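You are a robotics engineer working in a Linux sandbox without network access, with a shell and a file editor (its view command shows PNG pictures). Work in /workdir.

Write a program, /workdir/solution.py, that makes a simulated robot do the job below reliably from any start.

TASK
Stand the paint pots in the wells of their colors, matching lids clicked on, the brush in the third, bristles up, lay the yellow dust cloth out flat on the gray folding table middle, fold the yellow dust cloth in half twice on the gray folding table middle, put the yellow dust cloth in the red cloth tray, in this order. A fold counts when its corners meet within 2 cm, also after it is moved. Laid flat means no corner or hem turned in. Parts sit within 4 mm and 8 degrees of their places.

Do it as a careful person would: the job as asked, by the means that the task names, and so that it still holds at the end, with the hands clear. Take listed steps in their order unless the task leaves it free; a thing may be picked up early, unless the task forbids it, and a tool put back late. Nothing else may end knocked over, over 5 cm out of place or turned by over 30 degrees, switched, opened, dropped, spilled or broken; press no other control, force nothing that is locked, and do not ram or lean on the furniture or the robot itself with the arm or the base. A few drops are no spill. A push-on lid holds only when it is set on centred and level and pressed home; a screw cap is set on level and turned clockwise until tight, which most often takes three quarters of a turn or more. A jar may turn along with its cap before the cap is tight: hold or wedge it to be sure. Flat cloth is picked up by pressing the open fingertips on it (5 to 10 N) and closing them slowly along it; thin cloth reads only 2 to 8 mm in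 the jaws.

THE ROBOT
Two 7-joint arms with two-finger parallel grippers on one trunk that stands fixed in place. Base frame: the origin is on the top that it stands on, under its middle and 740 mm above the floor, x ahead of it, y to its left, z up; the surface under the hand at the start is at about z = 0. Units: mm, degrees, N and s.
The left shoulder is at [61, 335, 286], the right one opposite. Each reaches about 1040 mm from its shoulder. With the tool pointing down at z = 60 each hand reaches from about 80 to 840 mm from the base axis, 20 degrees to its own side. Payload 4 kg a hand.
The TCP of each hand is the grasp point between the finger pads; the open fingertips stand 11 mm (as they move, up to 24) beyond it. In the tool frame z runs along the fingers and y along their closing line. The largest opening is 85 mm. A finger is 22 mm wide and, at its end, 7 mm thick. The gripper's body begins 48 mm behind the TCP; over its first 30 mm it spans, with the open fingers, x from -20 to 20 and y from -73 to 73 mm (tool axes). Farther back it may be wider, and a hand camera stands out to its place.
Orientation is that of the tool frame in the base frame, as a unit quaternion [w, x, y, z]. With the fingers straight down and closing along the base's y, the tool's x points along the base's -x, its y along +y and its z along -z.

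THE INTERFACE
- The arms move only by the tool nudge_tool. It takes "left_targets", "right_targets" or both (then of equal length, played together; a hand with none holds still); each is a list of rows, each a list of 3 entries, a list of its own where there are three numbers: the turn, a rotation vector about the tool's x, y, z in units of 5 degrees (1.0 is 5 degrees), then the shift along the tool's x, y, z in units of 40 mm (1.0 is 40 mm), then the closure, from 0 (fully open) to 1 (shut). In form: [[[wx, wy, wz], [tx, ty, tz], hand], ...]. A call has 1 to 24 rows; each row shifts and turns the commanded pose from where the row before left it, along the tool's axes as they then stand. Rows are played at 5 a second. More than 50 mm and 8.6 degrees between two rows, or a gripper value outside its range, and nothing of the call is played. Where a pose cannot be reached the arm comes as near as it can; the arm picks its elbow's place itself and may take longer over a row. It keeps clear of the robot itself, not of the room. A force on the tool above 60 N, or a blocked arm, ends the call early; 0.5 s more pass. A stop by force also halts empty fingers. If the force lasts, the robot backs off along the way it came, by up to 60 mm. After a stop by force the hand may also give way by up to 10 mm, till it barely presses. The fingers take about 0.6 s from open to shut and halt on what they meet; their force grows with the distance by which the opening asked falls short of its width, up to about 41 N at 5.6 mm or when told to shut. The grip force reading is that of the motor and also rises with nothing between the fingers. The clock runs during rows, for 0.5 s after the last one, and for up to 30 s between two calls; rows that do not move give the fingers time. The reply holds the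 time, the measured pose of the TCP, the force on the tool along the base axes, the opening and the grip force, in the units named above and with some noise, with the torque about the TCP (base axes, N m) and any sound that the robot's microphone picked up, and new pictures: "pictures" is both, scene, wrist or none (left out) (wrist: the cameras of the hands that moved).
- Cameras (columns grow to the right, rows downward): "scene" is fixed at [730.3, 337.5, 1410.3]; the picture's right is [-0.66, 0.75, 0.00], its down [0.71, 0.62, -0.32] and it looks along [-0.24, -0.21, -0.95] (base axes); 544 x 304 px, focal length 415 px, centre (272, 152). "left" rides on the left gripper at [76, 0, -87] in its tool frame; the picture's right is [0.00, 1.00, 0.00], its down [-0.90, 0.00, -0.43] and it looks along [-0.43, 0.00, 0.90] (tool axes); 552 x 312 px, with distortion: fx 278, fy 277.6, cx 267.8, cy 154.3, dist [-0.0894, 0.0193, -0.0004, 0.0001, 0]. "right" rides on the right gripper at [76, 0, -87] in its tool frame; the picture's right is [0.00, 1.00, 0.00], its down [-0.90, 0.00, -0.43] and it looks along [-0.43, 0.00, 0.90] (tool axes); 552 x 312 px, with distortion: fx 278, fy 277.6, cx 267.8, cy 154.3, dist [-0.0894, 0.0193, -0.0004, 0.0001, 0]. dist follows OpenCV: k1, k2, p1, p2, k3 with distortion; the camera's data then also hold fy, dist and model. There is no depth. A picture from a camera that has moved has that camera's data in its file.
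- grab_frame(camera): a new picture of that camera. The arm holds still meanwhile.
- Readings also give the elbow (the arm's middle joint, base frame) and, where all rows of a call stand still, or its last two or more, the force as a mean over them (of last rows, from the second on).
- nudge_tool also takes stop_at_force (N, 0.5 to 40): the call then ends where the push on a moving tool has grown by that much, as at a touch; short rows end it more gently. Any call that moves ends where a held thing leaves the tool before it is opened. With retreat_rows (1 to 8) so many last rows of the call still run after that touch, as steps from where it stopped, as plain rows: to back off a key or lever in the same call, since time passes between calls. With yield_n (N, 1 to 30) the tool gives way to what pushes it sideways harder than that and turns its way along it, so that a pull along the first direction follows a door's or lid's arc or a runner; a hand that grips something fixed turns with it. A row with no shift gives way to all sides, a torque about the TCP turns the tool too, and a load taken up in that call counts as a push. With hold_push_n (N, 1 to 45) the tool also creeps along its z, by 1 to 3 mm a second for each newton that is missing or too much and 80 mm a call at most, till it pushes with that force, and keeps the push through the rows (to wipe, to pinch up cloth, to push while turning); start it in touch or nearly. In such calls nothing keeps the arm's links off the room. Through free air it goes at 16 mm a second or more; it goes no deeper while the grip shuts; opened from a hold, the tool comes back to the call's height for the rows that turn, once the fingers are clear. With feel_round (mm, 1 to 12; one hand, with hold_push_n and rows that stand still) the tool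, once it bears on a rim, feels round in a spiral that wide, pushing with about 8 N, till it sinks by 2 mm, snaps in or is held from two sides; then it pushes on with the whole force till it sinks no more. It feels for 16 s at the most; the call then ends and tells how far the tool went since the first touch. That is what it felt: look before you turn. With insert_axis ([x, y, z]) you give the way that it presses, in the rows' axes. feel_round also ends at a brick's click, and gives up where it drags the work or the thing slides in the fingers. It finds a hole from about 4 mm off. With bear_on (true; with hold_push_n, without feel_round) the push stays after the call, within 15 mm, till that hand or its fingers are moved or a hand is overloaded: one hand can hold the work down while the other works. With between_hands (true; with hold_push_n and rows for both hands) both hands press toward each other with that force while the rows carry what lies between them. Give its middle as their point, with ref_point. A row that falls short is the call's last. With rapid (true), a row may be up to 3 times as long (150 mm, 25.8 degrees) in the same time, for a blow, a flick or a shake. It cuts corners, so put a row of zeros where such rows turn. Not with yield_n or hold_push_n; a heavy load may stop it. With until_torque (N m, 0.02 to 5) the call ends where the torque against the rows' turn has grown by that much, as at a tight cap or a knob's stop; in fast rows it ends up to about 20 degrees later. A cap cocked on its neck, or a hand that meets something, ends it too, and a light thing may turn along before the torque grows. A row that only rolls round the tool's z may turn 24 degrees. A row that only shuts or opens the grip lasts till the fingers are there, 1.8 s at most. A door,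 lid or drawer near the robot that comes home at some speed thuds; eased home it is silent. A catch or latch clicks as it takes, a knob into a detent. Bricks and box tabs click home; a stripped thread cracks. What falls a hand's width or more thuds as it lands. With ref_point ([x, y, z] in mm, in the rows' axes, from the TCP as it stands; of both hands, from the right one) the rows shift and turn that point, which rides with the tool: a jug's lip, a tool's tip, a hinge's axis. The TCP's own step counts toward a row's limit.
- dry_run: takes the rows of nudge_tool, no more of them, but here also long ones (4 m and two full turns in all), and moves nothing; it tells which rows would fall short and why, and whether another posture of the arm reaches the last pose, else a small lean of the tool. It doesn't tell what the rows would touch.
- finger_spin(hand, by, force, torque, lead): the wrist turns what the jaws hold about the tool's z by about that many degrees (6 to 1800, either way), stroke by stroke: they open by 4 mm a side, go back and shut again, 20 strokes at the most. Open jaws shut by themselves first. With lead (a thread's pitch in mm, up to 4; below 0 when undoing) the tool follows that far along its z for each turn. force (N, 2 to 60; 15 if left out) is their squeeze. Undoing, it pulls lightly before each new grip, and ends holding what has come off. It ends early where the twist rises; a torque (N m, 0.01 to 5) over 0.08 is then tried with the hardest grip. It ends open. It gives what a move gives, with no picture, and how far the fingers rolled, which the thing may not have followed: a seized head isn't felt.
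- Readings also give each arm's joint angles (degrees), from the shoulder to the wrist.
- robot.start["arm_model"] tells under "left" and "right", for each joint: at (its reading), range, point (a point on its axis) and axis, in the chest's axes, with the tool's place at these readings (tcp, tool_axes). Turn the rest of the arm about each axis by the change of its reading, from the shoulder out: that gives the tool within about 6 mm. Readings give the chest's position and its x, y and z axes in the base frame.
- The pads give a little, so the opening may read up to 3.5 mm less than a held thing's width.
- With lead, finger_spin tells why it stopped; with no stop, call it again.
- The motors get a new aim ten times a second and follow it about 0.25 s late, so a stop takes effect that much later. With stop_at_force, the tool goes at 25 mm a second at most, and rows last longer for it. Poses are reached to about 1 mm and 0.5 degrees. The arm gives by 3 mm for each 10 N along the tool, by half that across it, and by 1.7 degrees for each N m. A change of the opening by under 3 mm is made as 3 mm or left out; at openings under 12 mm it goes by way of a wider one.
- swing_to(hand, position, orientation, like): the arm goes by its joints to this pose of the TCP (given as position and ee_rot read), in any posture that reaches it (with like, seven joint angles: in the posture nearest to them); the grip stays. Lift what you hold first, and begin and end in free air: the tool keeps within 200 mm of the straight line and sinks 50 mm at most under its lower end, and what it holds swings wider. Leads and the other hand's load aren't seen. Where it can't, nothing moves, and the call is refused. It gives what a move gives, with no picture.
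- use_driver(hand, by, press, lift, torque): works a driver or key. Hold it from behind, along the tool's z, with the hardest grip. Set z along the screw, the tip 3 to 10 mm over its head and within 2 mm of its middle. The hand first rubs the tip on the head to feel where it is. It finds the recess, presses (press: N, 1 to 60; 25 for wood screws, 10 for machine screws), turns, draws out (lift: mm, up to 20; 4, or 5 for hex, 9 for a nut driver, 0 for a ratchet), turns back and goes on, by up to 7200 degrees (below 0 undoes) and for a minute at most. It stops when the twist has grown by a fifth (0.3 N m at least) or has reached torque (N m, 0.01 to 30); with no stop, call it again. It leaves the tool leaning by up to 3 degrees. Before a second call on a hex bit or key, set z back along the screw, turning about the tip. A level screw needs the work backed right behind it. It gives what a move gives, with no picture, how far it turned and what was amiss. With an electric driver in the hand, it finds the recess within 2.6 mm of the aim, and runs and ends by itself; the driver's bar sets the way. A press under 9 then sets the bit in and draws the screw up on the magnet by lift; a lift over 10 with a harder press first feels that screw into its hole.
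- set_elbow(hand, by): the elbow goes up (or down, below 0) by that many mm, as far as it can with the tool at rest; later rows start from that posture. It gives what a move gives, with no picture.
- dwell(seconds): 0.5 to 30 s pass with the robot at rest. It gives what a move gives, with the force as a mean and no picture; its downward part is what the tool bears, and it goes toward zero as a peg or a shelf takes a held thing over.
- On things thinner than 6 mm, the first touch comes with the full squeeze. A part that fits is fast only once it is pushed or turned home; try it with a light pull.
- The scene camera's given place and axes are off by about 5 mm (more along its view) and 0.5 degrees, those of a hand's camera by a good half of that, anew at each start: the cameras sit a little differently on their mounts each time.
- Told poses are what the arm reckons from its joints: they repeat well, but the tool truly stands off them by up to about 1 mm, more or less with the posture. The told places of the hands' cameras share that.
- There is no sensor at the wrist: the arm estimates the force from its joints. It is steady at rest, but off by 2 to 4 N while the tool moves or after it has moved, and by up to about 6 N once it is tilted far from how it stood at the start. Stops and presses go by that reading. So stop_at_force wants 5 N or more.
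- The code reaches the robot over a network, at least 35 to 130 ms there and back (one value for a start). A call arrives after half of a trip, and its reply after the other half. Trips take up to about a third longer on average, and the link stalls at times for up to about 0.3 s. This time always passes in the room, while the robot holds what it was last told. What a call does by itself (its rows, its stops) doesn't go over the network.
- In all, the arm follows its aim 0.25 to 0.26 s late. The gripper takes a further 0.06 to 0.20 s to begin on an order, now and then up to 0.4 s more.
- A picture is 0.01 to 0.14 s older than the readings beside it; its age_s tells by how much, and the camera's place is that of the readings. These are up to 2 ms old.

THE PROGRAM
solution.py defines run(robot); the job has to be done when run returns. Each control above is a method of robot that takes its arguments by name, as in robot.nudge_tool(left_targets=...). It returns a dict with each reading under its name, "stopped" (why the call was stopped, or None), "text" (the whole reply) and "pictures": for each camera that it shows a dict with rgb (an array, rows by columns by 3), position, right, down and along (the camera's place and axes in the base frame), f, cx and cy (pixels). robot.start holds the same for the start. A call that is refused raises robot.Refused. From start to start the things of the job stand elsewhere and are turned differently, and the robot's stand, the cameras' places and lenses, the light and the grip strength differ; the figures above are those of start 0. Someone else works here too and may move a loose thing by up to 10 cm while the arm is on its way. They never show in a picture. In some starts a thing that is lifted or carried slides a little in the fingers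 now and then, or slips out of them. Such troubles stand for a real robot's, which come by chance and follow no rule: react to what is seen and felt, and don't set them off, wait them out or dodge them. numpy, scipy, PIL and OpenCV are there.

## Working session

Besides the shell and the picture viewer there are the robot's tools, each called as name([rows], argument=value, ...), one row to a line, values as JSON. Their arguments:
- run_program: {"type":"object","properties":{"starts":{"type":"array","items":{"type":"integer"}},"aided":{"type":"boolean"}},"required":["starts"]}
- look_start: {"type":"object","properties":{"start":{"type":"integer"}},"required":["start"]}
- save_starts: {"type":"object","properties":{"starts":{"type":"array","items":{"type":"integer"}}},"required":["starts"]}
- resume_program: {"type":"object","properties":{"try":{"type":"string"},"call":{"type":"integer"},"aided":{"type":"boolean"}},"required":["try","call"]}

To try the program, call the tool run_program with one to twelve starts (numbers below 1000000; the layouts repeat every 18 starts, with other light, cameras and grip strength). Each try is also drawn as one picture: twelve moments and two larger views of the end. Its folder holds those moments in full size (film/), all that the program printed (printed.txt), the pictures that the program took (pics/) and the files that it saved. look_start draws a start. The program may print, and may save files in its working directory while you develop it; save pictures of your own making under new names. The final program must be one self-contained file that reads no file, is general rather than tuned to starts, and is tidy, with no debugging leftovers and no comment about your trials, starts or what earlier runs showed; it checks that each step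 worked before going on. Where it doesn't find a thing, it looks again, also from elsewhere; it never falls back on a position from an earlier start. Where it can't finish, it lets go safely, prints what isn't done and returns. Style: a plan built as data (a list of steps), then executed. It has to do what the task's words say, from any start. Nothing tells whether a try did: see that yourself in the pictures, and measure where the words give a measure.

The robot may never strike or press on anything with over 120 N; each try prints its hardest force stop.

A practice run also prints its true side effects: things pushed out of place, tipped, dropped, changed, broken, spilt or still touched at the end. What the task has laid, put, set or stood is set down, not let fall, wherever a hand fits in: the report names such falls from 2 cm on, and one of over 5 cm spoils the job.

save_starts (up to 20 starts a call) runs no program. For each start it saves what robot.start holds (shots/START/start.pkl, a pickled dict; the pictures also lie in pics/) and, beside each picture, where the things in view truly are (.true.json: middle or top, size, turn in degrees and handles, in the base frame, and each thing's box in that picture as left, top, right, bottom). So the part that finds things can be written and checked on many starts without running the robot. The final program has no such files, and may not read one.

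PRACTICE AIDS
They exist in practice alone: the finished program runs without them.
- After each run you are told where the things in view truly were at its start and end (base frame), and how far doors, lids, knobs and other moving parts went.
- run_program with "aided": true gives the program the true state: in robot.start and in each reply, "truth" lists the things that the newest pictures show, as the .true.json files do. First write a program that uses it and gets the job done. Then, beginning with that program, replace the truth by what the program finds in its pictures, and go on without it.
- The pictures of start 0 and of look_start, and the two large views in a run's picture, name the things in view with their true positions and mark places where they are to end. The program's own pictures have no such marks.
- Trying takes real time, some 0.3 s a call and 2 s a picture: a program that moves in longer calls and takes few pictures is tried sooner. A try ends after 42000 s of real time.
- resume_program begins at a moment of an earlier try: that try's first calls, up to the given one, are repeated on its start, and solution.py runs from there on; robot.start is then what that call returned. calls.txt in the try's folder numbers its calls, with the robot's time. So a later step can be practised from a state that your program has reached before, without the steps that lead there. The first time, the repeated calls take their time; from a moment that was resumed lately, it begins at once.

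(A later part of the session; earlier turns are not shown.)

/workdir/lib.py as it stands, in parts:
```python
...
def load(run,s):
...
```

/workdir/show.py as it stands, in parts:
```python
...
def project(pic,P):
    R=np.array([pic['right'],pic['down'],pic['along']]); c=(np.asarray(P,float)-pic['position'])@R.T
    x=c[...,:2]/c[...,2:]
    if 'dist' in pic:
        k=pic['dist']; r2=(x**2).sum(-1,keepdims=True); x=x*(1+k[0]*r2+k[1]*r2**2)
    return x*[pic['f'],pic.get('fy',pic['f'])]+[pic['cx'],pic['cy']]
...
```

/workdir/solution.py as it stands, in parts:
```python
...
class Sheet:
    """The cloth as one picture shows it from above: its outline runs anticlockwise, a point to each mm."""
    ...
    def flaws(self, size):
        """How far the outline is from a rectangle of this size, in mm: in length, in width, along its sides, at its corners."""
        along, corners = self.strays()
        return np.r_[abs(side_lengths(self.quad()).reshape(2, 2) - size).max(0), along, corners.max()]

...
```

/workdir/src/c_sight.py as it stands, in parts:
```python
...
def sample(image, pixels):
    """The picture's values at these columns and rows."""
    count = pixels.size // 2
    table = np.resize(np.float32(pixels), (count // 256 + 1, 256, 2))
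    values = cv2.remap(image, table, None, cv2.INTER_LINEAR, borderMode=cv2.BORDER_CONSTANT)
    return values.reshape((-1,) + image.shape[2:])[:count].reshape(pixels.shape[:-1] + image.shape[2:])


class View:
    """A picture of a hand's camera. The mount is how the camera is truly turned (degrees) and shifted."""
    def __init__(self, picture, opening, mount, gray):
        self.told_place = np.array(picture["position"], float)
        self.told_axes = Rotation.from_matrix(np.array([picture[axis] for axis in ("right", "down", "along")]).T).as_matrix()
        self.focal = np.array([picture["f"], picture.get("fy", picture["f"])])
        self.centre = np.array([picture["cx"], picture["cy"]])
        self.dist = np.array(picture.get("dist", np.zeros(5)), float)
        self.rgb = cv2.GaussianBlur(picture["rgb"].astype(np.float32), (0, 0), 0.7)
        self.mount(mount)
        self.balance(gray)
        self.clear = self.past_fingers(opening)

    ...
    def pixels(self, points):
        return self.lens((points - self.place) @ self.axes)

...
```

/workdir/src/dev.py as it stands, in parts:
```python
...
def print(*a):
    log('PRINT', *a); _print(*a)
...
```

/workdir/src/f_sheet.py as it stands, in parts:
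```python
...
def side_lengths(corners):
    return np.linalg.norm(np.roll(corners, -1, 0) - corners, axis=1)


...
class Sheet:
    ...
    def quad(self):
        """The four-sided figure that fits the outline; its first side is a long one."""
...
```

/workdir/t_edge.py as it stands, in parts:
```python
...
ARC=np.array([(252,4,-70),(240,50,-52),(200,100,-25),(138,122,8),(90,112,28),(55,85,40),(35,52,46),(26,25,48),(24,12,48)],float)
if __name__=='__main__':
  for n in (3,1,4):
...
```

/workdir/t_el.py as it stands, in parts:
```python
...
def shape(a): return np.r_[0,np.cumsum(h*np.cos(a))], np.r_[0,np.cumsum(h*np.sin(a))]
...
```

```bash
cd /workdir; cat src/g_cloth.py
```

```text
# ---------------------------------------------------------------- handling the cloth
# Most moves with the cloth are of one kind: pinch it, let it hang, glide it onto the table and let go.
# Held by two corners it spreads out. Held by the ends of its middle line it falls in half, corner on corner.

MIDDLE_SIZE = 400.0
ROBOT_BLOCKS = [block((0, 0), (0, 0), 50, 60), block((0, 0), (42, 0), 32, 110),
                block((61, 335), (61, 335), 54, 300), block((61, -335), (61, -335), 54, 300)]


@dataclasses.dataclass
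class Grip:
    """A place to pinch: the fingers close along the heading, give or take the play in degrees."""
    xy: np.ndarray
    heading: float
    opening: float
    play: float = 0.0
    height: float = 2.0
    upright: float = 12.0       # the lean that costs one
    slant: float = None         # at a corner: from the heading to the line that halves the corner


@dataclasses.dataclass
class Hold:
    """How the cloth hangs from its grips, and how it is to lie behind them when it has landed."""
    grips: list
    span: float                 # between the hands
    drop: float                 # from the fingertips down to the hem
    lead: float                 # of the cloth ahead of the hands
    width: float
    body: float = None          # held by an edge or a corner: the heading from there into the cloth
    lean: tuple = (0.0,)        # of the fingers, in the last keys
    strict: float = 12.0        # the miss of that lean that costs one
    rear: tuple = (0.0, 0.0)    # toward the side that had better trail, as long as the cost of its leading
    clockwise: float = 0.0      # the cost of each degree that the cloth is turned that way, which tends to skew it
    bias: float = 0.0           # of the pinches, toward the side that will trail
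    stray: float = 25.0         # the cost of landing wholly outside the table's middle
    nearest: float = 0.0        # the least x that is sought for the middle of the landed cloth
    then: object = None         # from a flight to the holds that may come next, the likeliest first
    after: object = None        # from a flight to the further cost of how it leaves the cloth
    EXACT = 0                   # in so many last keys the lean has to be the wished one

    @property
    def length(self):
        return self.drop + self.lead

    @property
    def glide(self):
        """Rows of distance ahead and height of the fingertips that lay the cloth out behind them, hem first."""
        drop = self.drop
        return np.array([(0, drop + 18), (70, drop - 22), (drop / 2 + 58, drop / 2), (drop + 14, 32), (drop + 36, 18)])


class Lay(Hold):
    """A hold by an edge. Its glide ends straight down, so that the held hem lands ahead, and with a stroke onward."""
    OVER, SLANT, PULL, LEAN, EXACT = 28.0, -4.0, 2.8, 28.0, 2

    @property
    def length(self):
        return self.drop + self.lead + 20

    @property
    def glide(self):
        drop, end = self.drop, self.drop + 32
        return np.vstack([super().glide[:3], (drop + 10, self.OVER + 16), (end, self.OVER),
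                          (end + self.SLANT, 10), (end + self.SLANT, 5), (end + 35, 5)])


@dataclasses.dataclass
class Flight:
    """A planned move: each hand's grip and its keys from the pinch on, and how the cloth lands."""
    cost: float
    hold: Hold
    grips: dict
    keys: dict
    course: float
    ahead: np.ndarray           # at the pinch: toward the side of the cloth that will lead
    shape: np.ndarray           # the landed cloth's corners, the two by the hands first

    def part(self, first, last=None):
        return [keys[first:last] for keys in self.keys.values()]


class ClothHandler:
    """Plans and makes single moves with the cloth."""
    STRETCH, TILT = 6.0, 0.7

    def __init__(self, scene):
        self.scene, self.body = scene, scene.body

    # ------------------------------------------------------------ planning

    @staticmethod
    def pinch_ways(hand, grip):
        """The ways down onto a grip, with their costs."""
        ways, costs = [], []
        for turn in (0.0, -grip.play, grip.play)[:3 if grip.play else 1]:
            for yaw in hand.yaws(grip.xy, grip.heading + 90 + turn):
                for lean in (0, -4, 4, -10, 10, -20, 20):
                    low = tip_pose(grip.xy + heading(yaw) * lean * 0.4, grip.height + abs(lean) * 0.17, yaw,
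                                   heading(yaw) * lean, grip.opening)
                    ways.append([moved(low, dz=SAFE_HEIGHT), moved(low, dz=40), low])
                    costs.append((turn / 15) ** 2 + (lean / grip.upright) ** 2)
        return np.array(ways), np.array(costs)

    def pinches(self, grips, keep=3):
        """The cheapest ways to take the grips, no two alike in their wrists' turns: (cost, {hand: (grip, pose)})."""
        body, found = self.body, []
        for hands in itertools.permutations(body.hands):
            options = [self.pinch_ways(hand, grip) for hand, grip in zip(hands, grips)]
            options += [(np.array([[body.rest_pose(hands[1])] * 3]), 0.0)] * (2 - len(grips))
            trials = [Rehearsal(hand, ways, body.blocks(), steps=1) for hand, (ways, _) in zip(hands, options)]
            costs = [trial.cost + extra for trial, (_, extra) in zip(trials, options)]
            picks = np.array(list(itertools.product(*[np.argsort(cost)[:10] for cost in costs])))
            gaps = gap_between(trials[0].balls[picks[:, 0]], COARSE_RADII, trials[1].balls[picks[:, 1]], COARSE_RADII)
            total = sum(cost[pick] for cost, pick in zip(costs, picks.T)) + 2 * tightest(gaps, 10, 45)
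            seen = []
            for i in np.argsort(total):
                lows = np.array([trial.ways[pick, -1] for trial, pick in zip(trials, picks[i])])
                if total[i] < FORBIDDEN and all(abs(lows[:, 3] - other).max() > 90 for other in seen):
                    seen.append(lows[:, 3])
                    found.append((float(total[i]), dict(zip(hands, zip(grips, lows)))))
        return sorted(found, key=lambda option: option[0])[:keep]

    def ease(self, grips):
        """The cost of taking these grips."""
        return min([FORBIDDEN] + [cost for cost, _ in self.pinches(grips, 1)])

    def outside(self, corners):
        """The share of a rectangle that lies outside the table's middle."""
        u, v = (share.reshape(-1, 1) for share in np.meshgrid(*[np.linspace(0.03, 0.97, 12)] * 2))
        points = corners[..., :1, :] + u * (corners[..., 1:2, :] - corners[..., :1, :]) \
            + v * (corners[..., 3:, :] - corners[..., :1, :])
        return np.clip((abs(points - self.scene.middle).max(-1) - MIDDLE_SIZE / 2) / 24 + 0.5, 0, 1).mean(-1)

    def room(self, points):
        """How far these places on the table are from the robot and from all that stands there."""
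        tray = self.scene.tray
        beside = (abs(spun(points - tray.xy, -tray.yaw)) - (tray.LENGTH / 2, tray.WIDTH / 2)).max(-1)
        return np.minimum(plan_gap(points, np.array(ROBOT_BLOCKS + self.body.things())).min(-1), beside)

    def landings(self, hold):
        """Places to land the cloth on: rows of cost, the hands' last x and y, and their course; and the cloth's corners."""
        shifts = np.array([(x, y) for x in range(-40, 161, 20) for y in range(-120, 121, 30)], float)
        centres = np.maximum(self.scene.middle, (hold.nearest, -math.inf)) + shifts
        along, aside = np.linspace(20 - hold.glide[-1, 0], hold.lead + 6, 21), np.linspace(-0.5, 0.5, 17) * hold.width
        swept = np.array([*itertools.product(along, aside[::8]), *itertools.product(along[::10], aside)])
        rows, corners = [], []
        for course in range(-180, 180, 15):
            ends = centres + heading(course) * (hold.length / 2 - hold.lead)
            shapes = centres[:, None] + rectangle((0, 0), course, hold.length, hold.width)
            cost = hold.stray * self.outside(shapes) + (shifts ** 2).sum(1) / 130 ** 2 \
                + 2 * squeeze(self.room(ends[:, None] + spun(swept, course)).min(1), 4, 25)
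            best = np.argsort(cost)[[0, 1, 2, 4, 7, 11, 17, 25]]
            rows.append(np.c_[cost[best], ends[best], np.full(len(best), course)]), corners.append(shapes[best])
        rows, corners = np.vstack(rows), np.vstack(corners)
        return rows[rows[:, 0] < FORBIDDEN], corners[rows[:, 0] < FORBIDDEN]

    @staticmethod
    def ways(hold, taken, ends, courses):
        """For each landing, each hand's keys from the pinch to the end of the glide, and how far the cloth turns."""
        glide, places = hold.glide, np.array([grip.xy for grip, _ in taken.values()])
        centre = places.mean(0)
        line = bearing(places[0] - places[-1]) if len(places) == 2 else hold.body + 90
        if hold.body is None:
            turns = wrap(courses - line - 90, 180)
        else:
            ahead = line + 90 + 180 * (abs(wrap(line + 90 - hold.body)) < 90)
            turns = wrap(courses - ahead)
        onward = np.array([heading(course) for course in courses])
        shares = np.r_[0, 0, 0, 0.33, 0.67, [1] * (1 + len(glide))]
        spans = np.r_[0, min(hold.span, apart(places[0], places[-1])), [hold.span] * (len(shares) - 2)]
        ways = {}
        for (hand, (grip, low)), side in zip(taken.items(), (1, -1) if len(places) == 2 else (0,)):
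            half = np.array([[heading(line + turn * share) * side for share in shares] for turn in turns])
            keys = np.zeros(half.shape[:2] + (7,))
            keys[:, :, :2] = centre + (ends - onward * glide[-1, 0] - centre)[:, None] * shares[:, None] + half * spans[:, None] / 2
            keys[:, 6:, :2] += onward[:, None] * glide[:, :1]
            keys[:, 0, :2] = grip.xy
            keys[:, :, 2] = np.r_[max(min(110.0, hold.drop / 2), tip_of(low)[2]), [hold.drop + 45] * 5, glide[:, 1]]
            twist = 0.0
            if grip.slant is not None:
                twist = wrap(bearing(-heading(line) * side - heading(ahead)) - grip.heading - grip.slant)
            keys[:, :, 3] = low[3] + turns[:, None] * shares + twist * np.r_[0, 0.5, 0.5, [1] * (3 + len(glide))]
            ways[hand] = keys
        wishes = onward[:, None] * np.r_[[0] * (len(shares) - len(hold.lean)), hold.lean][:, None]
        leans = easy_leans({hand: keys[:, :, :3].reshape(-1, 3) for hand, keys in ways.items()}, wishes.reshape(-1, 2))
        for hand, (grip, low) in taken.items():
            keys = ways[hand]
            misses, last = leans[hand].reshape(wishes.shape) - wishes, len(shares) - hold.EXACT
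            misses[:, last:] *= np.maximum(0, 1 - 6 / (np.linalg.norm(misses[:, last:], axis=2, keepdims=True) + 1e-9))
            keys[:, :, 4:6] = wishes + misses
            keys[:, 0, 4:6] = (keys[:, 0, 4:6] + low[4:6]) / 2
            ways[hand] = np.concatenate([np.tile(low, (len(turns), 1, 1)), by_tips(keys)], 1)
            ways[hand][:, :2, :2] -= hold.bias * np.array([[heading(angle)] for angle in courses - turns])
        return ways, turns

    def flights(self, hold, pinches=None):
        """The flights that can be made with a hold, the easiest first."""
        pinches = pinches or self.pinches(hold.grips)
        rows, shapes = self.landings(hold) if pinches else ((), ())
        flights = []
        for cost, taken in pinches if len(rows) else ():
            ways, turns = self.ways(hold, taken, rows[:, 1:3], rows[:, 3])
            ahead = np.array([heading(angle) for angle in rows[:, 3] - turns])
            total = cost + rows[:, 0] + (turns / 120) ** 2 + np.maximum(0, ahead @ hold.rear) - hold.clockwise * np.minimum(0, turns)
            easy, onward = np.ones(len(rows), bool), np.array([heading(course) for course in rows[:, 3]])
            for hand, keys in ways.items():
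                leans = (keys[:, -len(hold.lean):, 4:6] * onward[:, None]).sum(2)
                total += (((leans - hold.lean) / hold.strict) ** 2).mean(1)
                if hold.EXACT:
                    total += 1.5 * np.maximum(leans[:, -1], 0) + np.linalg.norm(keys[:, -1, 4:6], axis=1) / 3
                azimuth = np.degrees(np.arctan2(*(keys[:, :, 1::-1] - hand.model.shoulder[1::-1]).transpose(2, 0, 1)))
                easy &= abs(keys[:, :, 3] - azimuth).max(1) < 185
            ranks = ((rows[:, 3] == rows[:, 3:]) & (total < total[:, None])).sum(1)
            picks = np.flatnonzero(easy)[np.argsort((total + 0.8 * ranks)[easy])[:52]]
            strains = self.body.rate({hand: keys[picks] for hand, keys in ways.items()}) if len(picks) else ()
            flights += [(Flight(total[i] + strain, hold, {hand: grip for hand, (grip, _) in taken.items()},
                                {hand: keys[i] for hand, keys in ways.items()}, rows[i, 3], ahead[i], shapes[i]), strain)
                        for i, strain in zip(picks, strains)]
        flights.sort(key=lambda pair: pair[0].cost)
        for flight, strain in flights[:3] if flights and flights[0][0].cost >= FORBIDDEN else ():
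            eased, flight.keys = self.body.polish(flight.keys, np.r_[[0.02] * (len(hold.glide) + 5), 0.1, 0.3])
            flight.cost += eased - strain
        return sorted((flight for flight, _ in flights if flight.cost < FORBIDDEN), key=lambda flight: flight.cost)

    def plan(self, hold):
        """The best flight for a hold, with a view to the move that is to follow it; or None."""
        tried = []
        for flight in self.flights(hold):
            if flight.cost >= min([FORBIDDEN] + [other.cost - 0.3 for other in tried]) or len(tried) == 16:
                break
            if all(abs(flight.shape - other.shape).max() > 45 for other in tried):
                flight.cost += hold.after(flight) if hold.after else 0
                if hold.then:
                    flight.cost += min(FORBIDDEN / 2, max(self.ease(following.grips) for following in hold.then(flight)))
                tried.append(flight)
        tried.sort(key=lambda flight: flight.cost)
        best = None
        for flight in tried[:5]:
            if best and best.cost < flight.cost + 1.5:
                break
            if hold.then and flight.cost < FORBIDDEN / 2:
                following = self.flights(hold.then(flight)[0])
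                flight.cost += min(following[0].cost, FORBIDDEN / 4) * 0.7 if following else FORBIDDEN / 2
            best = flight if not best or flight.cost < best.cost else best
        return best

    # ------------------------------------------------------------ moving

    def press(self, lows, force):
        """Sets the fingertips on the cloth at these poses; a hand with none keeps out of the way."""
        body = self.body
        body.travel({hand: moved(lows[hand], dz=SAFE_HEIGHT) if hand in lows else body.rest_pose(hand) for hand in body.hands})
        body.play_out(Path(*lows).to(*[moved(low, dz=14) for low in lows.values()]))
        for hand in lows:
            hand.aim = moved(hand.pose, opening=hand.aim[6])
        body.play_out(Path(*lows).to(*[moved(low, dz=1) for low in lows.values()], rows=2))
        self.bear_down(list(lows), force)

    def bear_down(self, hands, force):
        self.body.play(Path(*hands).to(*[hand.braced(force) for hand in hands], rows=3).wait(1), hold_push_n=force)

    def slide_jaws(self, hands, openings, force, stroke=(0.0, 0.0)):
        """Opens or closes the fingers step by step while their tips stay pressed on the cloth.

        The tips reach out as they close, and the hand makes room for that a row late, so that the push never drops."""
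        path, step = Path(*hands), np.array(stroke) / len(openings)
        rises = 0.6 * np.diff(tip_reach(np.r_[hands[0].aim[6], openings]))
        for opening, rise in zip(openings, rises if rises.sum() < 0 else np.r_[0.3, rises]):
            path.to(*[moved(p, step, rise, opening) for p in path.ends()])
        self.body.play(path.wait(2) if step.any() else path, hold_push_n=force)

    def rise_to(self, hands, height, speed):
        self.body.play_out(Path(*hands).to(*[moved(hand.aim, dz=height - tip_of(hand.aim)[2]) for hand in hands], speed=speed))

    def pinch(self, flight, force):
        """Pinches the cloth up and lifts it a little; gives the thickness in each of the hold's grips."""
        hands, opening = list(flight.keys), flight.hold.grips[0].opening
        self.press({hand: keys[0] for hand, keys in flight.keys.items()}, force)
        self.slide_jaws(hands, [*np.linspace(opening, 14, max(2, round(opening / 16)))[1:], 0.0], force)
        self.rise_to(hands, 26, 60)
        return np.array([hand.opening for hand in hands])

    def put_back(self, flight, opening):
        """Undoes a pinch: the fingers draw the cloth flat again as they open."""
        hands = list(flight.keys)
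        self.rise_to(hands, 4, 60)
        self.bear_down(hands, 7)
        self.slide_jaws(hands, np.linspace(14, opening, round(opening / 14)), 7)
        self.rise_to(hands, 35, 90)

    def hang(self, flight):
        """Lifts the pinched cloth and draws the hands apart, a hem till it is taut. The rest of the flight keeps that span."""
        hands, wide = list(flight.keys), [keys[3] for keys in flight.keys.values()]
        by_hem = isinstance(flight.hold, Lay)
        slack = max(-8.0 * by_hem, flight.hold.span - apart(flight.hold.grips[0].xy, flight.hold.grips[-1].xy))
        line = unit((tip_of(wide[0]) - tip_of(wide[-1]))[:2])

        def widened(by):
            return [moved(p, side * line * by / 2) for p, side in zip(wide, (1, -1))]

        def tension():
            return float((hands[-1].force - hands[0].force)[:2] @ line / 2)

        self.body.play_out(Path(*hands).through(flight.part(1, 2), 130).through(flight.part(2, 3), 190).wait(1))
        if len(hands) < 2:
            return
        gain, idle = -min(slack, 16) * by_hem, None
        if slack + gain > 8 and self.body.play(Path(*hands).to(*widened(gain), speed=14), stop_at_force=12):
            gain = apart(*[tip_of(hand.pose) for hand in hands]) - flight.hold.span - 8
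        for gain in np.arange(gain, min(gain + 37, 25), 4) if by_hem else ():
            self.body.play_out(Path(*hands).to(*widened(gain)).wait(3))
            idle = np.clip(tension(), 0, 4) if idle is None else idle
            if tension() - idle > Lay.PULL:
                break
        self.change_span(flight, gain - 0.45 * max(0.0, tension() - 8))

    def change_span(self, flight, gain):
        """Fits the rest of a flight to the span that the cloth has allowed. With a much shorter one it is planned anew."""
        first, second = flight.part(3)
        lines = (first - second)[:, :2] / np.linalg.norm((first - second)[:, :2], axis=1, keepdims=True)
        first[:, :2] += lines * gain / 2
        second[:, :2] -= lines * gain / 2
        if gain < -14:
            taken = {hand: (flight.grips[hand], keys[0]) for hand, keys in flight.keys.items()}
            others = self.flights(dataclasses.replace(flight.hold, span=flight.hold.span + gain), [(0.0, taken)])
            if not others:
                raise Trouble("the cloth is held too short to be laid out")
            flight.keys, flight.course, flight.shape = others[0].keys, others[0].course, others[0].shape

    def glide(self, flight):
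        """Lets the pinched cloth hang, and lays it out behind the hands."""
        hands = list(flight.keys)
        self.hang(flight)
        self.body.raise_elbows(hands, 15)
        self.body.play_out(Path(*hands).through(flight.part(3, 8), 190).wait(4))
        self.body.raise_elbows(hands, 12)
        path = Path(*hands).through(flight.part(8, 10), 150)
        if any(hand.joints[1] < 0 for hand in hands):   # the upper arm passes the upright, where its elbow may stray
            self.body.play_out(path)
            self.body.raise_elbows(hands, 22)
            path = Path(*hands)
        self.body.play_out(path.through(flight.part(10, 12), 90))

    def let_go(self, flight):
        """Lets go of a crease and draws the fingers off it."""
        path = Path(*flight.keys).grip(36, 2).wait(1)
        self.body.play_out(path.to(*[moved(p, heading(flight.course) * 40, 30) for p in path.ends()], speed=80).up(70))

    def set_down(self, flight):
        """Lands the held hem. The fingers open, pressed on it, as they stroke onward, and so draw the pinches flat.

        Where the arms have no room for that, the hem is just let go."""
        body, hands, onward = self.body, list(flight.keys), heading(flight.course)
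        path, stroke = Path(*hands), onward * np.diff(flight.hold.glide[-2:, 0])
        landed = [moved(keys[-2], dz=np.linalg.norm(keys[-2, 4:6]) * 0.17) for keys in flight.keys.values()]
        path.through(flight.part(-3, -2), 60).to(*landed, speed=60)
        if body.make_room({hand: np.vstack([rows, moved(rows[-1], stroke)]) for hand, rows in path.rows.items()}):
            body.play_out(path.wait(1))
            if body.make_room({hand: np.array([hand.aim, moved(hand.aim, stroke)]) for hand in hands}):
                self.bear_down(hands, 9)
                self.slide_jaws(hands, np.linspace(12, 44, 5), 9, stroke)
                body.play_out(Path(*hands).up(30, speed=90).up(70))
                return
        body.play_out(Path(*hands).grip(44, 3).up(100))

    def stretch(self, spots, moves):
        """Presses both hands on the cloth and draws it taut between them; tells whether they could reach."""
        line = bearing(spots[1] - spots[0])
        found = [option for turn in (0, 90) for option in self.pinches([Grip(xy, line + turn, 0.0, upright=20) for xy in spots], 1)]
        for cost, taken in sorted(found, key=lambda option: option[0]):
            ways = {hand: np.array([[low, moved(low, move)]]) for (hand, (_, low)), move in zip(taken.items(), moves)}
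            if max(cost, self.body.rate(ways)[0]) < FORBIDDEN / 4:
                self.press({hand: way[0, 0] for hand, way in ways.items()}, self.STRETCH)
                path = Path(*ways).to(*[moved(hand.aim, move) for hand, move in zip(ways, moves)], speed=40)
                self.body.play(path.wait(2), hold_push_n=self.STRETCH)
                self.body.play_out(Path(*ways).up(12, speed=30).up(100))
                return True
        return False

    def stroke(self, corner, outward, length):
        """Strokes a corner flat from so far inside it. One finger holds the cloth down while the other one opens."""
        opening = min(length + 22, 80.0)
        shift = outward * (opening - 10) / 2
        for _, taken in self.pinches([Grip(corner - outward * (length + 12) + shift, bearing(outward), opening, 15)], 1):
            for hand, (_, low) in taken.items():
                self.press({hand: by_tips(np.r_[tip_of(low) - (*shift, 0), low[3], low[4:6] + outward * self.TILT, 10])}, 8)
                self.slide_jaws([hand], np.linspace(10, opening, 9)[1:], 8, shift)
                self.body.play_out(Path(hand).up(30, speed=90).up(70))
                return True
        return False

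    def pat(self, spots, outward):
        """Presses the cloth flat with the shut fingertips, spot after spot."""
        body, options = self.body, []
        for hand in body.hands:
            ways, costs = [], []
            for yaw, lean, aside in itertools.product(hand.yaws(spots[0], bearing(outward) + 90), (0, -10, 10, -20, 20), (0, -5, 5)):
                lows = [tip_pose(spot, 2 + abs(aside) * 0.19, yaw, outward * lean + across(outward) * aside)
                        for spot in (spots[0], spots[-1])]
                ways.append([moved(lows[0], dz=SAFE_HEIGHT), *lows, moved(lows[1], dz=SAFE_HEIGHT)])
                costs.append((lean / 14) ** 2 + (aside / 4) ** 2 + abs(yaw - hand.aim[3]) / 180)
            costs = body.rate({hand: np.array(ways)}) + costs
            options.append((costs.min() + (hand is body.right), hand, ways[np.argmin(costs)]))
        cost, hand, way = min(options, key=lambda option: option[0])
        if cost >= FORBIDDEN:
            for part in np.array_split(spots, 2) if len(spots) > 2 else ():
                self.pat(part, outward)
            return
        body.travel({other: way[0] if other is hand else body.rest_pose(other) for other in body.hands})
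        path = Path(hand)
        for low in np.linspace(way[1], way[2], len(spots)):
            body.play_out(path.to(moved(low, dz=26)).to(moved(low, dz=3), speed=60))
            body.play(Path(hand).wait(5), hold_push_n=14)
            path = Path(hand).to(moved(low, dz=26))
        body.play_out(path.up(100))

    def drag(self, corners, goal):
        """Slides a folded cloth, with the open fingertips pressed on its middle, till its corners lie at the goal."""
        hand, start, end = self.body.left, corners.mean(0), goal.mean(0)
        diagonal = bearing(corners[3] - corners[1])
        shares, ways, costs = np.linspace(0, 1, 7), [], []
        least, rim = wrap(bearing(goal[3] - goal[1]) - diagonal), subdivided(corners[None, [0, 1, 2, 3, 0]], 3)[0] - start
        wholes = (least, least - 360 * np.sign(least))[:1 + (abs(least) > 90)]
        for bow, late, yaw, lean, whole in itertools.product((0, 0.12, -0.1, -0.2), (0.0, 0.35), hand.yaws(start, diagonal, 45),
                                                             (0, -8, 8, -16, 16), wholes):
            places = start + np.outer(shares, end - start) + np.outer(np.sin(np.pi * shares ** 0.7), across(end - start) * bow)
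            turns = whole * np.clip((shares - late) / 0.6, 0, 1)
            room = self.room(np.array([place + spun(rim, turn) for place, turn in zip(places, turns)]))
            ways.append([pose(place, 7 + abs(lean) * 0.17, yaw + turn, heading(yaw + turn) * lean, 80)
                         for place, turn in zip(places, turns)])
            costs.append(abs(bow) * 8 + abs(lean) / 4 + late + abs(whole) / 90 + abs(wrap(yaw - diagonal - 90, 180)) / 20
                         + 3 * np.minimum(squeeze(room[1:].min(), 0, 30), 20))
        ways = by_tips(ways)
        costs = self.body.rate({hand: ways}) + costs
        if costs.min() >= FORBIDDEN:
            raise Trouble("no way to slide the cloth")
        way = ways[np.argmin(costs)]
        self.press({hand: way[0]}, 9)
        self.body.play(Path(hand).through([way[1:] + np.eye(7)[2] * (hand.aim[2] - way[0, 2])], 90).wait(1), hold_push_n=9)
        self.body.play_out(Path(hand).up(30, speed=80).up(70))

    def take_edge(self, key, outward):
        """Takes the four corners that stand out over the table's edge by their faces; tells whether it has them all."""
        body, hand = self.body, self.body.left
        above, beside = moved(key, outward * 25, 135, 70), moved(key, outward * 50, 0, 70)
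        body.travel({hand: above})
        body.play_out(Path(hand).to(beside).to(moved(key, opening=70), speed=70).wait(1))
        body.play_out(Path(hand).grip(14, 4).grip(0).wait(2))
        taken = hand.opening >= 3.3
        if not taken:
            body.play_out(Path(hand).grip(70, 3).to(beside, speed=70).to(above))
        return taken

    def slip_out(self):
        """Lets go of an edge that is held by its faces: the upper finger opens, and the lower one is drawn out."""
        body, hand = self.body, self.body.left
        axes, loose = axes_of(hand.aim), moved(hand.aim, opening=32)
        loose[:3] += axes[:, 1] * np.sign(axes[2, 1]) * 14
        body.play_out(Path(hand).to(loose, rows=3).wait(2))
        body.play_out(Path(hand).to(loose - np.r_[axes[:, 2] * 45, np.zeros(4)], speed=70).up(90))
```

```bash
cd /workdir; cat > t_34.py <<'E'
import sys, json, glob, os, re, numpy as np, cv2
from PIL import Image
import solution as S
def clock(run, s):
    t = {}
    for l in open(f'runs/{run}_start{s}/calls.txt'):
        p = l.split()
        if p and p[0].isdigit(): t[int(p[0])] = (float(p[1]), p[3])
    return t
def pics(run, s):
    out = []
    for f in glob.glob(f'runs/{run}_start{s}/pics/*_left.png'):
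        n = int(os.path.basename(f).split('_')[0]); j = json.load(open(f[:-3] + 'json'))
        out.append((n, f, j))
    return sorted(out, key=lambda r: r[0])
def view(f, j, gray=None):
    j = dict(j); j['rgb'] = np.array(Image.open(f).convert('RGB'))
    v = S.View(j, 85.0, np.zeros(6), gray if gray is not None else np.array([128., 128, 128]))
    return v
def gray_of(run, s):
    ps = [p for p in pics(run, s) if p[2]['position'][2] > 440 and p[0] > 0][:8]
    vals = []
    for n, f, j in ps:
        rgb = np.array(Image.open(f).convert('RGB')).reshape(-1, 3).astype(float)
        m = (abs(np.log((rgb[:, 0] + 1) / (rgb[:, 1] + 1))) < 0.2) & (abs(np.log((rgb[:, 2] + 1) / (rgb[:, 1] + 1))) < 0.2) & (rgb[:, 1] > 60)
        vals.append(np.median(rgb[m], 0))
    return np.median(vals, 0)
def ortho(v, centre, half, res, z=2):
    xs = np.arange(half, -half, -res)
    X, Y = np.meshgrid(centre[0] + xs, centre[1] + xs, indexing='ij')
    P = np.dstack([X, Y, np.full(X.shape, z)])
    px = v.project(P) if hasattr(v, 'project') else v.pixels(P)
    px = px[0] if isinstance(px, tuple) else px
    return np.uint8(np.clip(S.sample(v.rgb, px), 0, 255))
def tiles_to(tiles, cols, out):
    h, w = tiles[0].shape[:2]
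    rows = -(-len(tiles) // cols)
    im = np.zeros((rows * h, cols * w, 3), np.uint8)
    for i, t in enumerate(tiles): im[i // cols * h:(i // cols + 1) * h, i % cols * w:(i % cols + 1) * w] = t
    Image.fromarray(im).save(out)
def sheet_of(v, j, z=2):
    near = np.array(j['position'][:2]) + np.array(j['along'][:2]) * j['position'][2]
    return S.Sheet(v, near, z=z)
if __name__ == '__main__':
    run, s, lo, hi = sys.argv[1], int(sys.argv[2]), int(sys.argv[3]), int(sys.argv[4])
    g, t = gray_of(run, s), clock(run, s)
    tiles = []
    for n, f, j in pics(run, s):
        if not lo <= n <= hi or j['along'][2] > -0.97 or j['position'][2] < 230: continue
        if 390 < j['position'][2] < 410: continue
        v = view(f, j, g)
        try: sh = sheet_of(v, j)
        except S.Trouble: continue
        im = ortho(v, (250, 80), 330, 3.3).copy()
        fl = sh.flaws(S.CLOTH if j['position'][2] > 440 else S.HALF if j['position'][2] > 330 else S.QUARTER)
        cv2.putText(im, f'{n} h{j["position"][2]:.0f}', (2, 11), 0, 0.4, (0, 0, 255), 1)
        cv2.putText(im, ' '.join(f'{x:.0f}' for x in fl), (2, 195), 0, 0.45, (0, 0, 255), 1)
        tiles.append(im)
    tiles_to(tiles, 9, sys.argv[5])
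E
sed -n 60,184p src/c_sight.py | grep -n "def \|class " ; sed -n 70,100p src/c_sight.py; tail -3 runs/034_start308/calls.txt
```

```text
11:    def lens(self, local, widest=1.7):
21:    def pixels(self, points):
24:    def at(self, points):
29:    def plan(self, z, centre, reach, step):
35:    def edges(self, points, inward, names, reach):
59:class Outline:
62:    def __init__(self):
65:    def add(self, points, inward, along, name):
72:    def arc(self, centre, radius, name, side, degrees=(0, 360), count=40):
79:    def line(self, a, b, inward, name, count):
82:    def placed(self, place):
88:def find_edges(view, outline, place, reach):
101:def fit_outline(view, outline, place, moves, reaches=(6, 3, 2)):
109:        def misses(trial):
122:def search_outline(view, outline, places, reach=1.5):
    def lens(self, local, widest=1.7):
        k1, k2, p1, p2, k3 = self.dist
        flat = local[..., :2] / np.maximum(local[..., 2:], 1.0)
        x, y = flat[..., 0], flat[..., 1]
        r2 = np.minimum(x * x + y * y, widest)
        gain = 1 + r2 * (k1 + r2 * (k2 + r2 * k3))
        bent = np.stack([x * gain + 2 * p1 * x * y + p2 * (r2 + 2 * x * x),
                         y * gain + 2 * p2 * x * y + p1 * (r2 + 2 * y * y)], -1)
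        return np.clip(bent * self.focal + self.centre, -3000, 3000)

    def pixels(self, points):
        return self.lens((points - self.place) @ self.axes)

    def at(self, points):
        """The colours at these places, and whether they are in sight."""
        pixels = self.pixels(points)
        return sample(self.colours, pixels), sample(self.clear, pixels) > 0.99

    def plan(self, z, centre, reach, step):
        """The picture laid onto a level plane: the grid's places, their colours, and whether they are in sight."""
        line = np.arange(-reach, reach + step / 2, step)
        grid = np.stack(np.meshgrid(centre[0] + line, centre[1] + line, [z], indexing="ij"), -1)[:, :, 0]
        return grid[..., :2], *self.at(grid)

    def edges(self, points, inward, names, reach):
        """Looks for edges across an outline. Gives each point's pixel, the way across, and the edge strengths along it.

        An edge counts as far as the colour that is named lies on its inward side."""
        pixels = self.pixels(points)
        normals = self.pixels(points + inward[:, 0]) - pixels
        tangents = self.pixels(points + inward[:, 1]) - pixels
1707 3720.7 s nudge_tool
1708 3720.7 s grab_frame
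1709 3723.1 s nudge_tool
```

```bash
cd /workdir; (time python3 t_34.py 034 308 140 2000 v/a.png) 2>&1 | tail -5 & (python3 t_34.py 034 304 140 2000 v/b.png 2>&1 | tail -5); wait; python3 t_34.py 034 300 140 2000 v/c.png; python3 -c "
from PIL import Image
for f in 'abc': print(Image.open(f'/workdir/v/{f}.png').size)"
```

```text
real	0m18.256s
user	0m16.717s
sys	0m1.249s
(1800, 2600)
(1800, 2200)
(1800, 2800)
```

View /workdir/v/a.png

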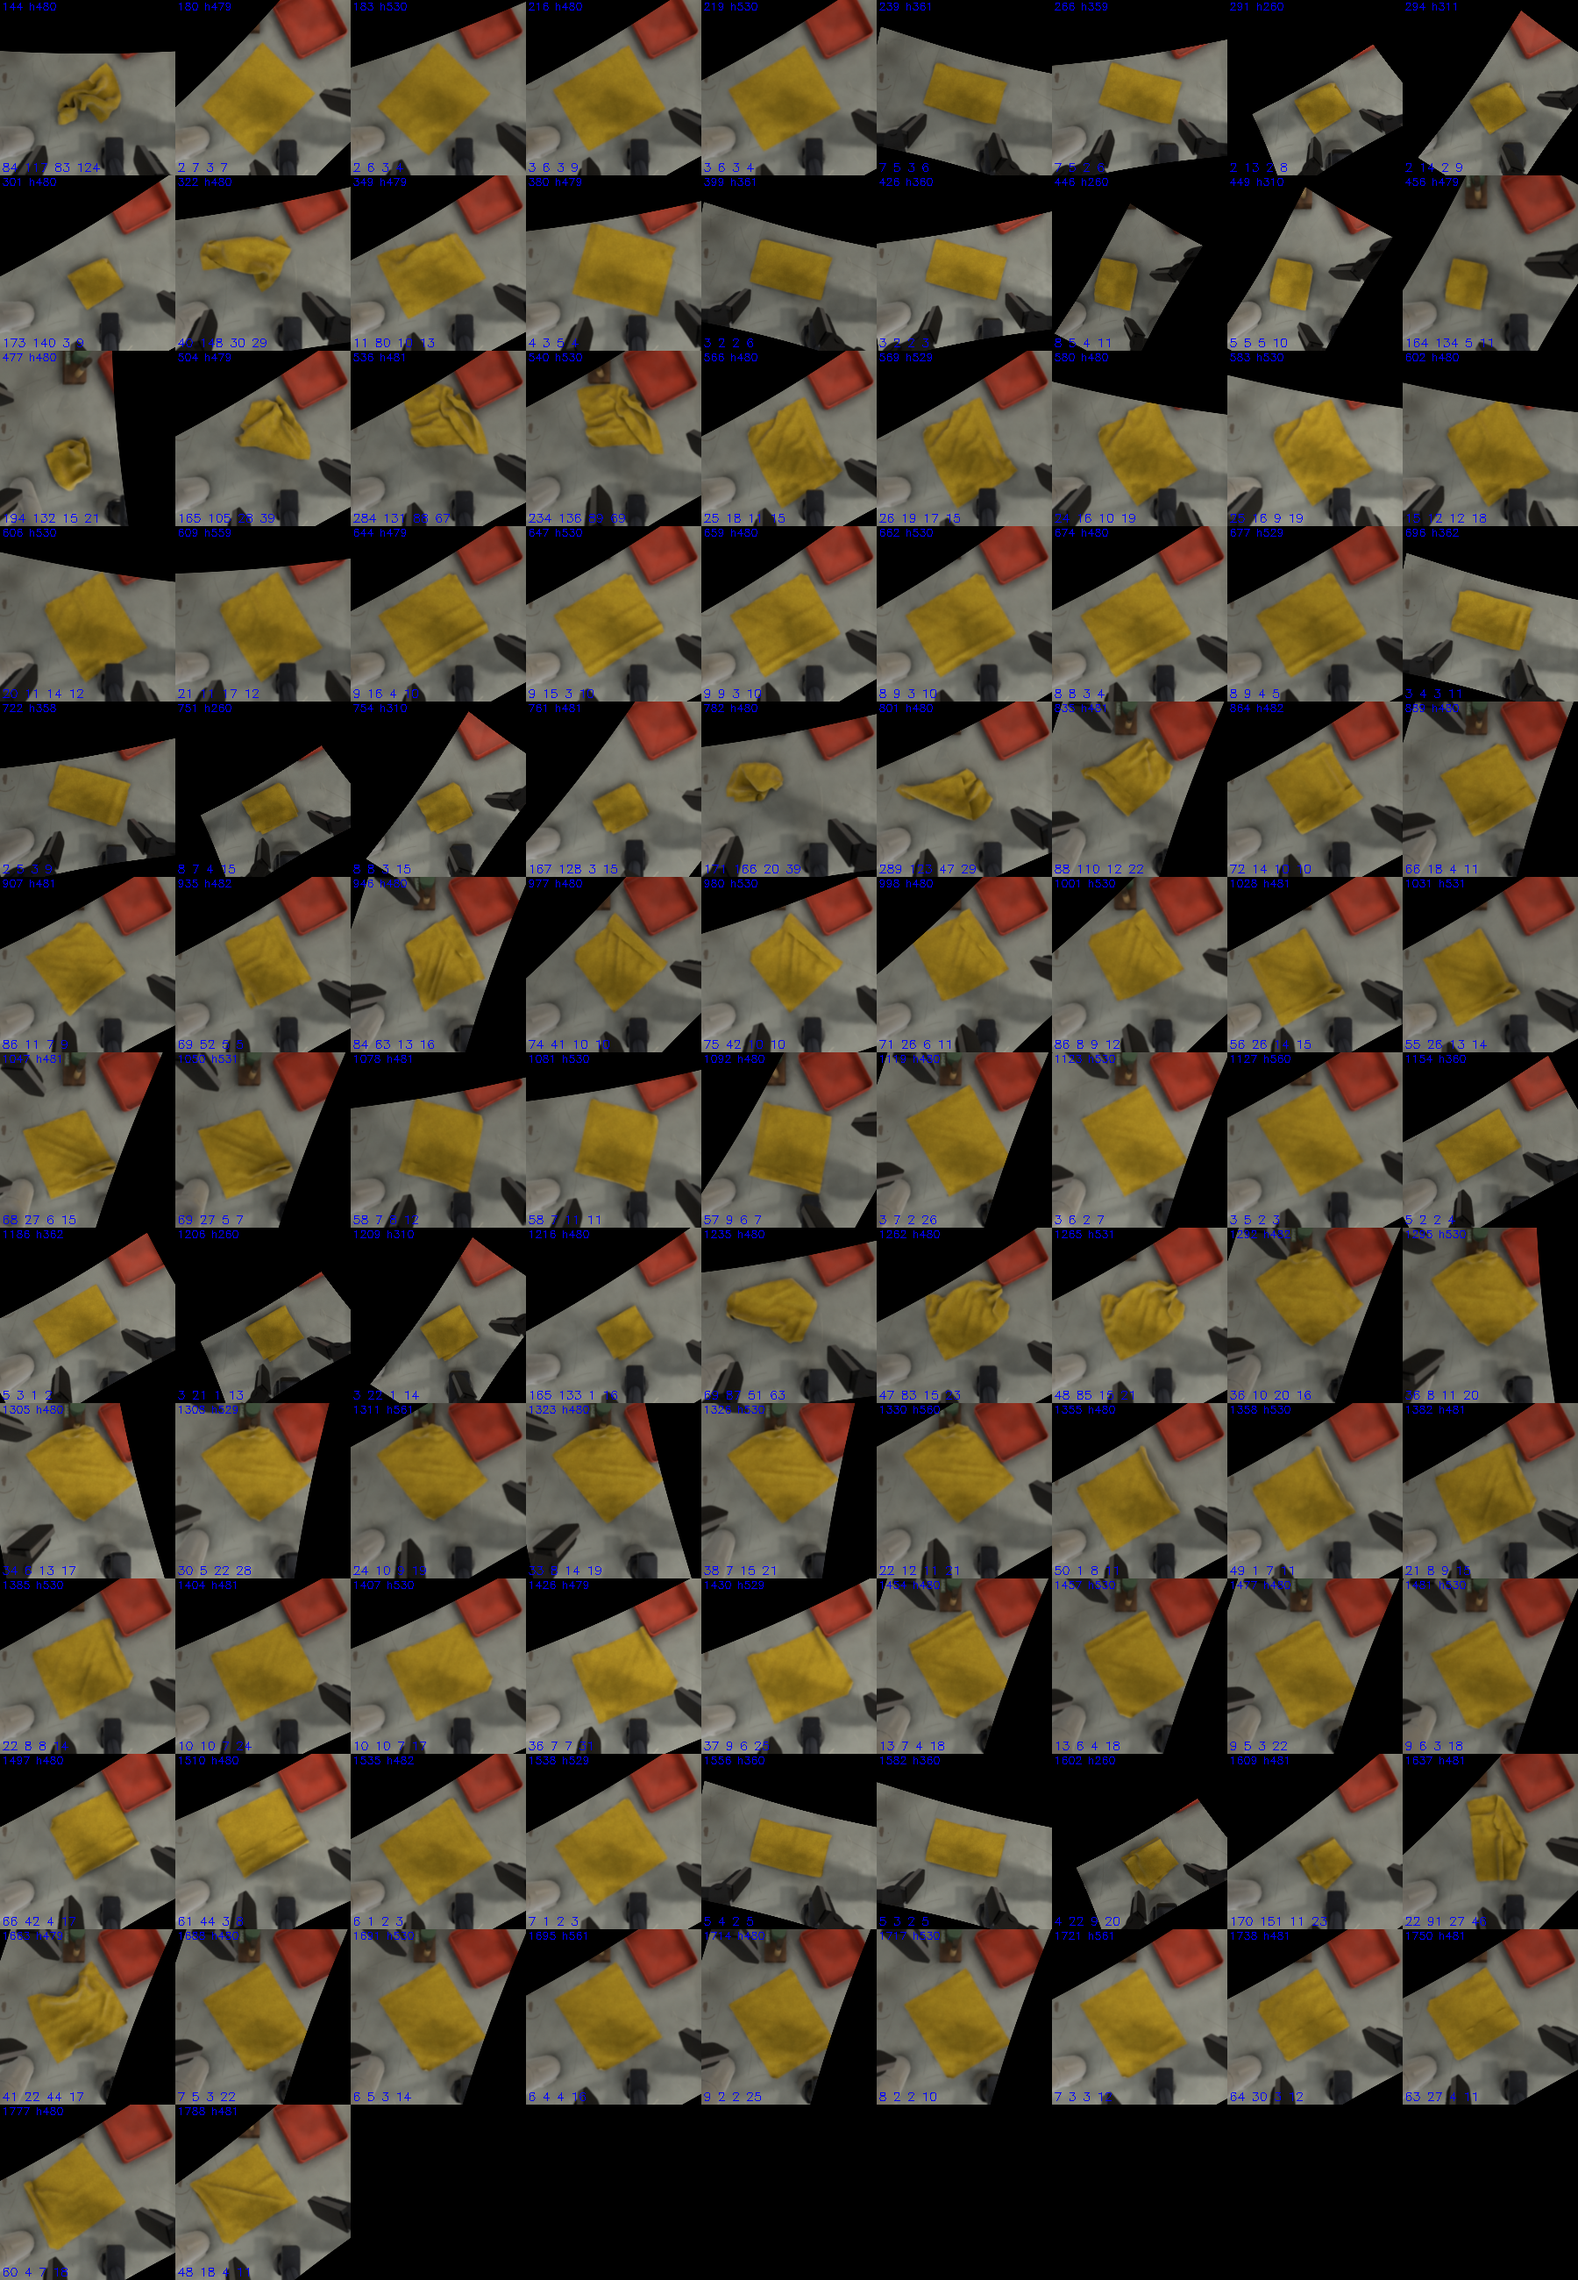

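```bash
cd /workdir; cat > t_34b.py <<'E'
from t_34 import *
run = sys.argv[1]
tiles = []
for s in map(int, sys.argv[3:]):
    g = gray_of(run, s); ps = pics(run, s); k = 0; last360 = None
    for i, (n, f, j) in enumerate(ps):
        h = j['position'][2]
        if n < 140 or j['along'][2] > -0.97: continue
        if 350 < h < 370: last360 = n
        if not 250 < h < 270 or last360 is None: continue
        nxt = ps[i + 1] if i + 1 < len(ps) else None
        v = view(f, j, g)
        try: sh = sheet_of(v, j, 3)
        except S.Trouble: continue
        if not sh.whole and nxt and 300 < nxt[2]['position'][2] < 320:
            v = view(nxt[1], nxt[2], g); sh = sheet_of(v, nxt[2], 3)
        if sh.centre[1] > 380: continue
        first = last360 > 0; last360 = -1
        k += first
        im = ortho(v, sh.centre, 125, 0.85, 3).astype(float)
        im = np.uint8(np.clip(im * 190 / np.percentile(im[..., 0], 90), 0, 255)).copy()
        fl = sh.flaws(S.QUARTER)
        cv2.putText(im, f'{s} r{k} #{n}' + ('' if first else ' later'), (2, 14), 0, 0.5, (0, 0, 255), 1)
        cv2.putText(im, ' '.join(f'{x:.0f}' for x in fl) + ' | ' + ' '.join(f'{x:.0f}' for x in S.side_lengths(sh.quad())), (2, 288), 0, 0.5, (0, 0, 255), 1)
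        tiles.append(im)
tiles_to(tiles, 6, sys.argv[2])
E
python3 t_34b.py 034 v/d.png 300 301 302 303 304 305 306 307 308 309
```

```text
(no output)
```

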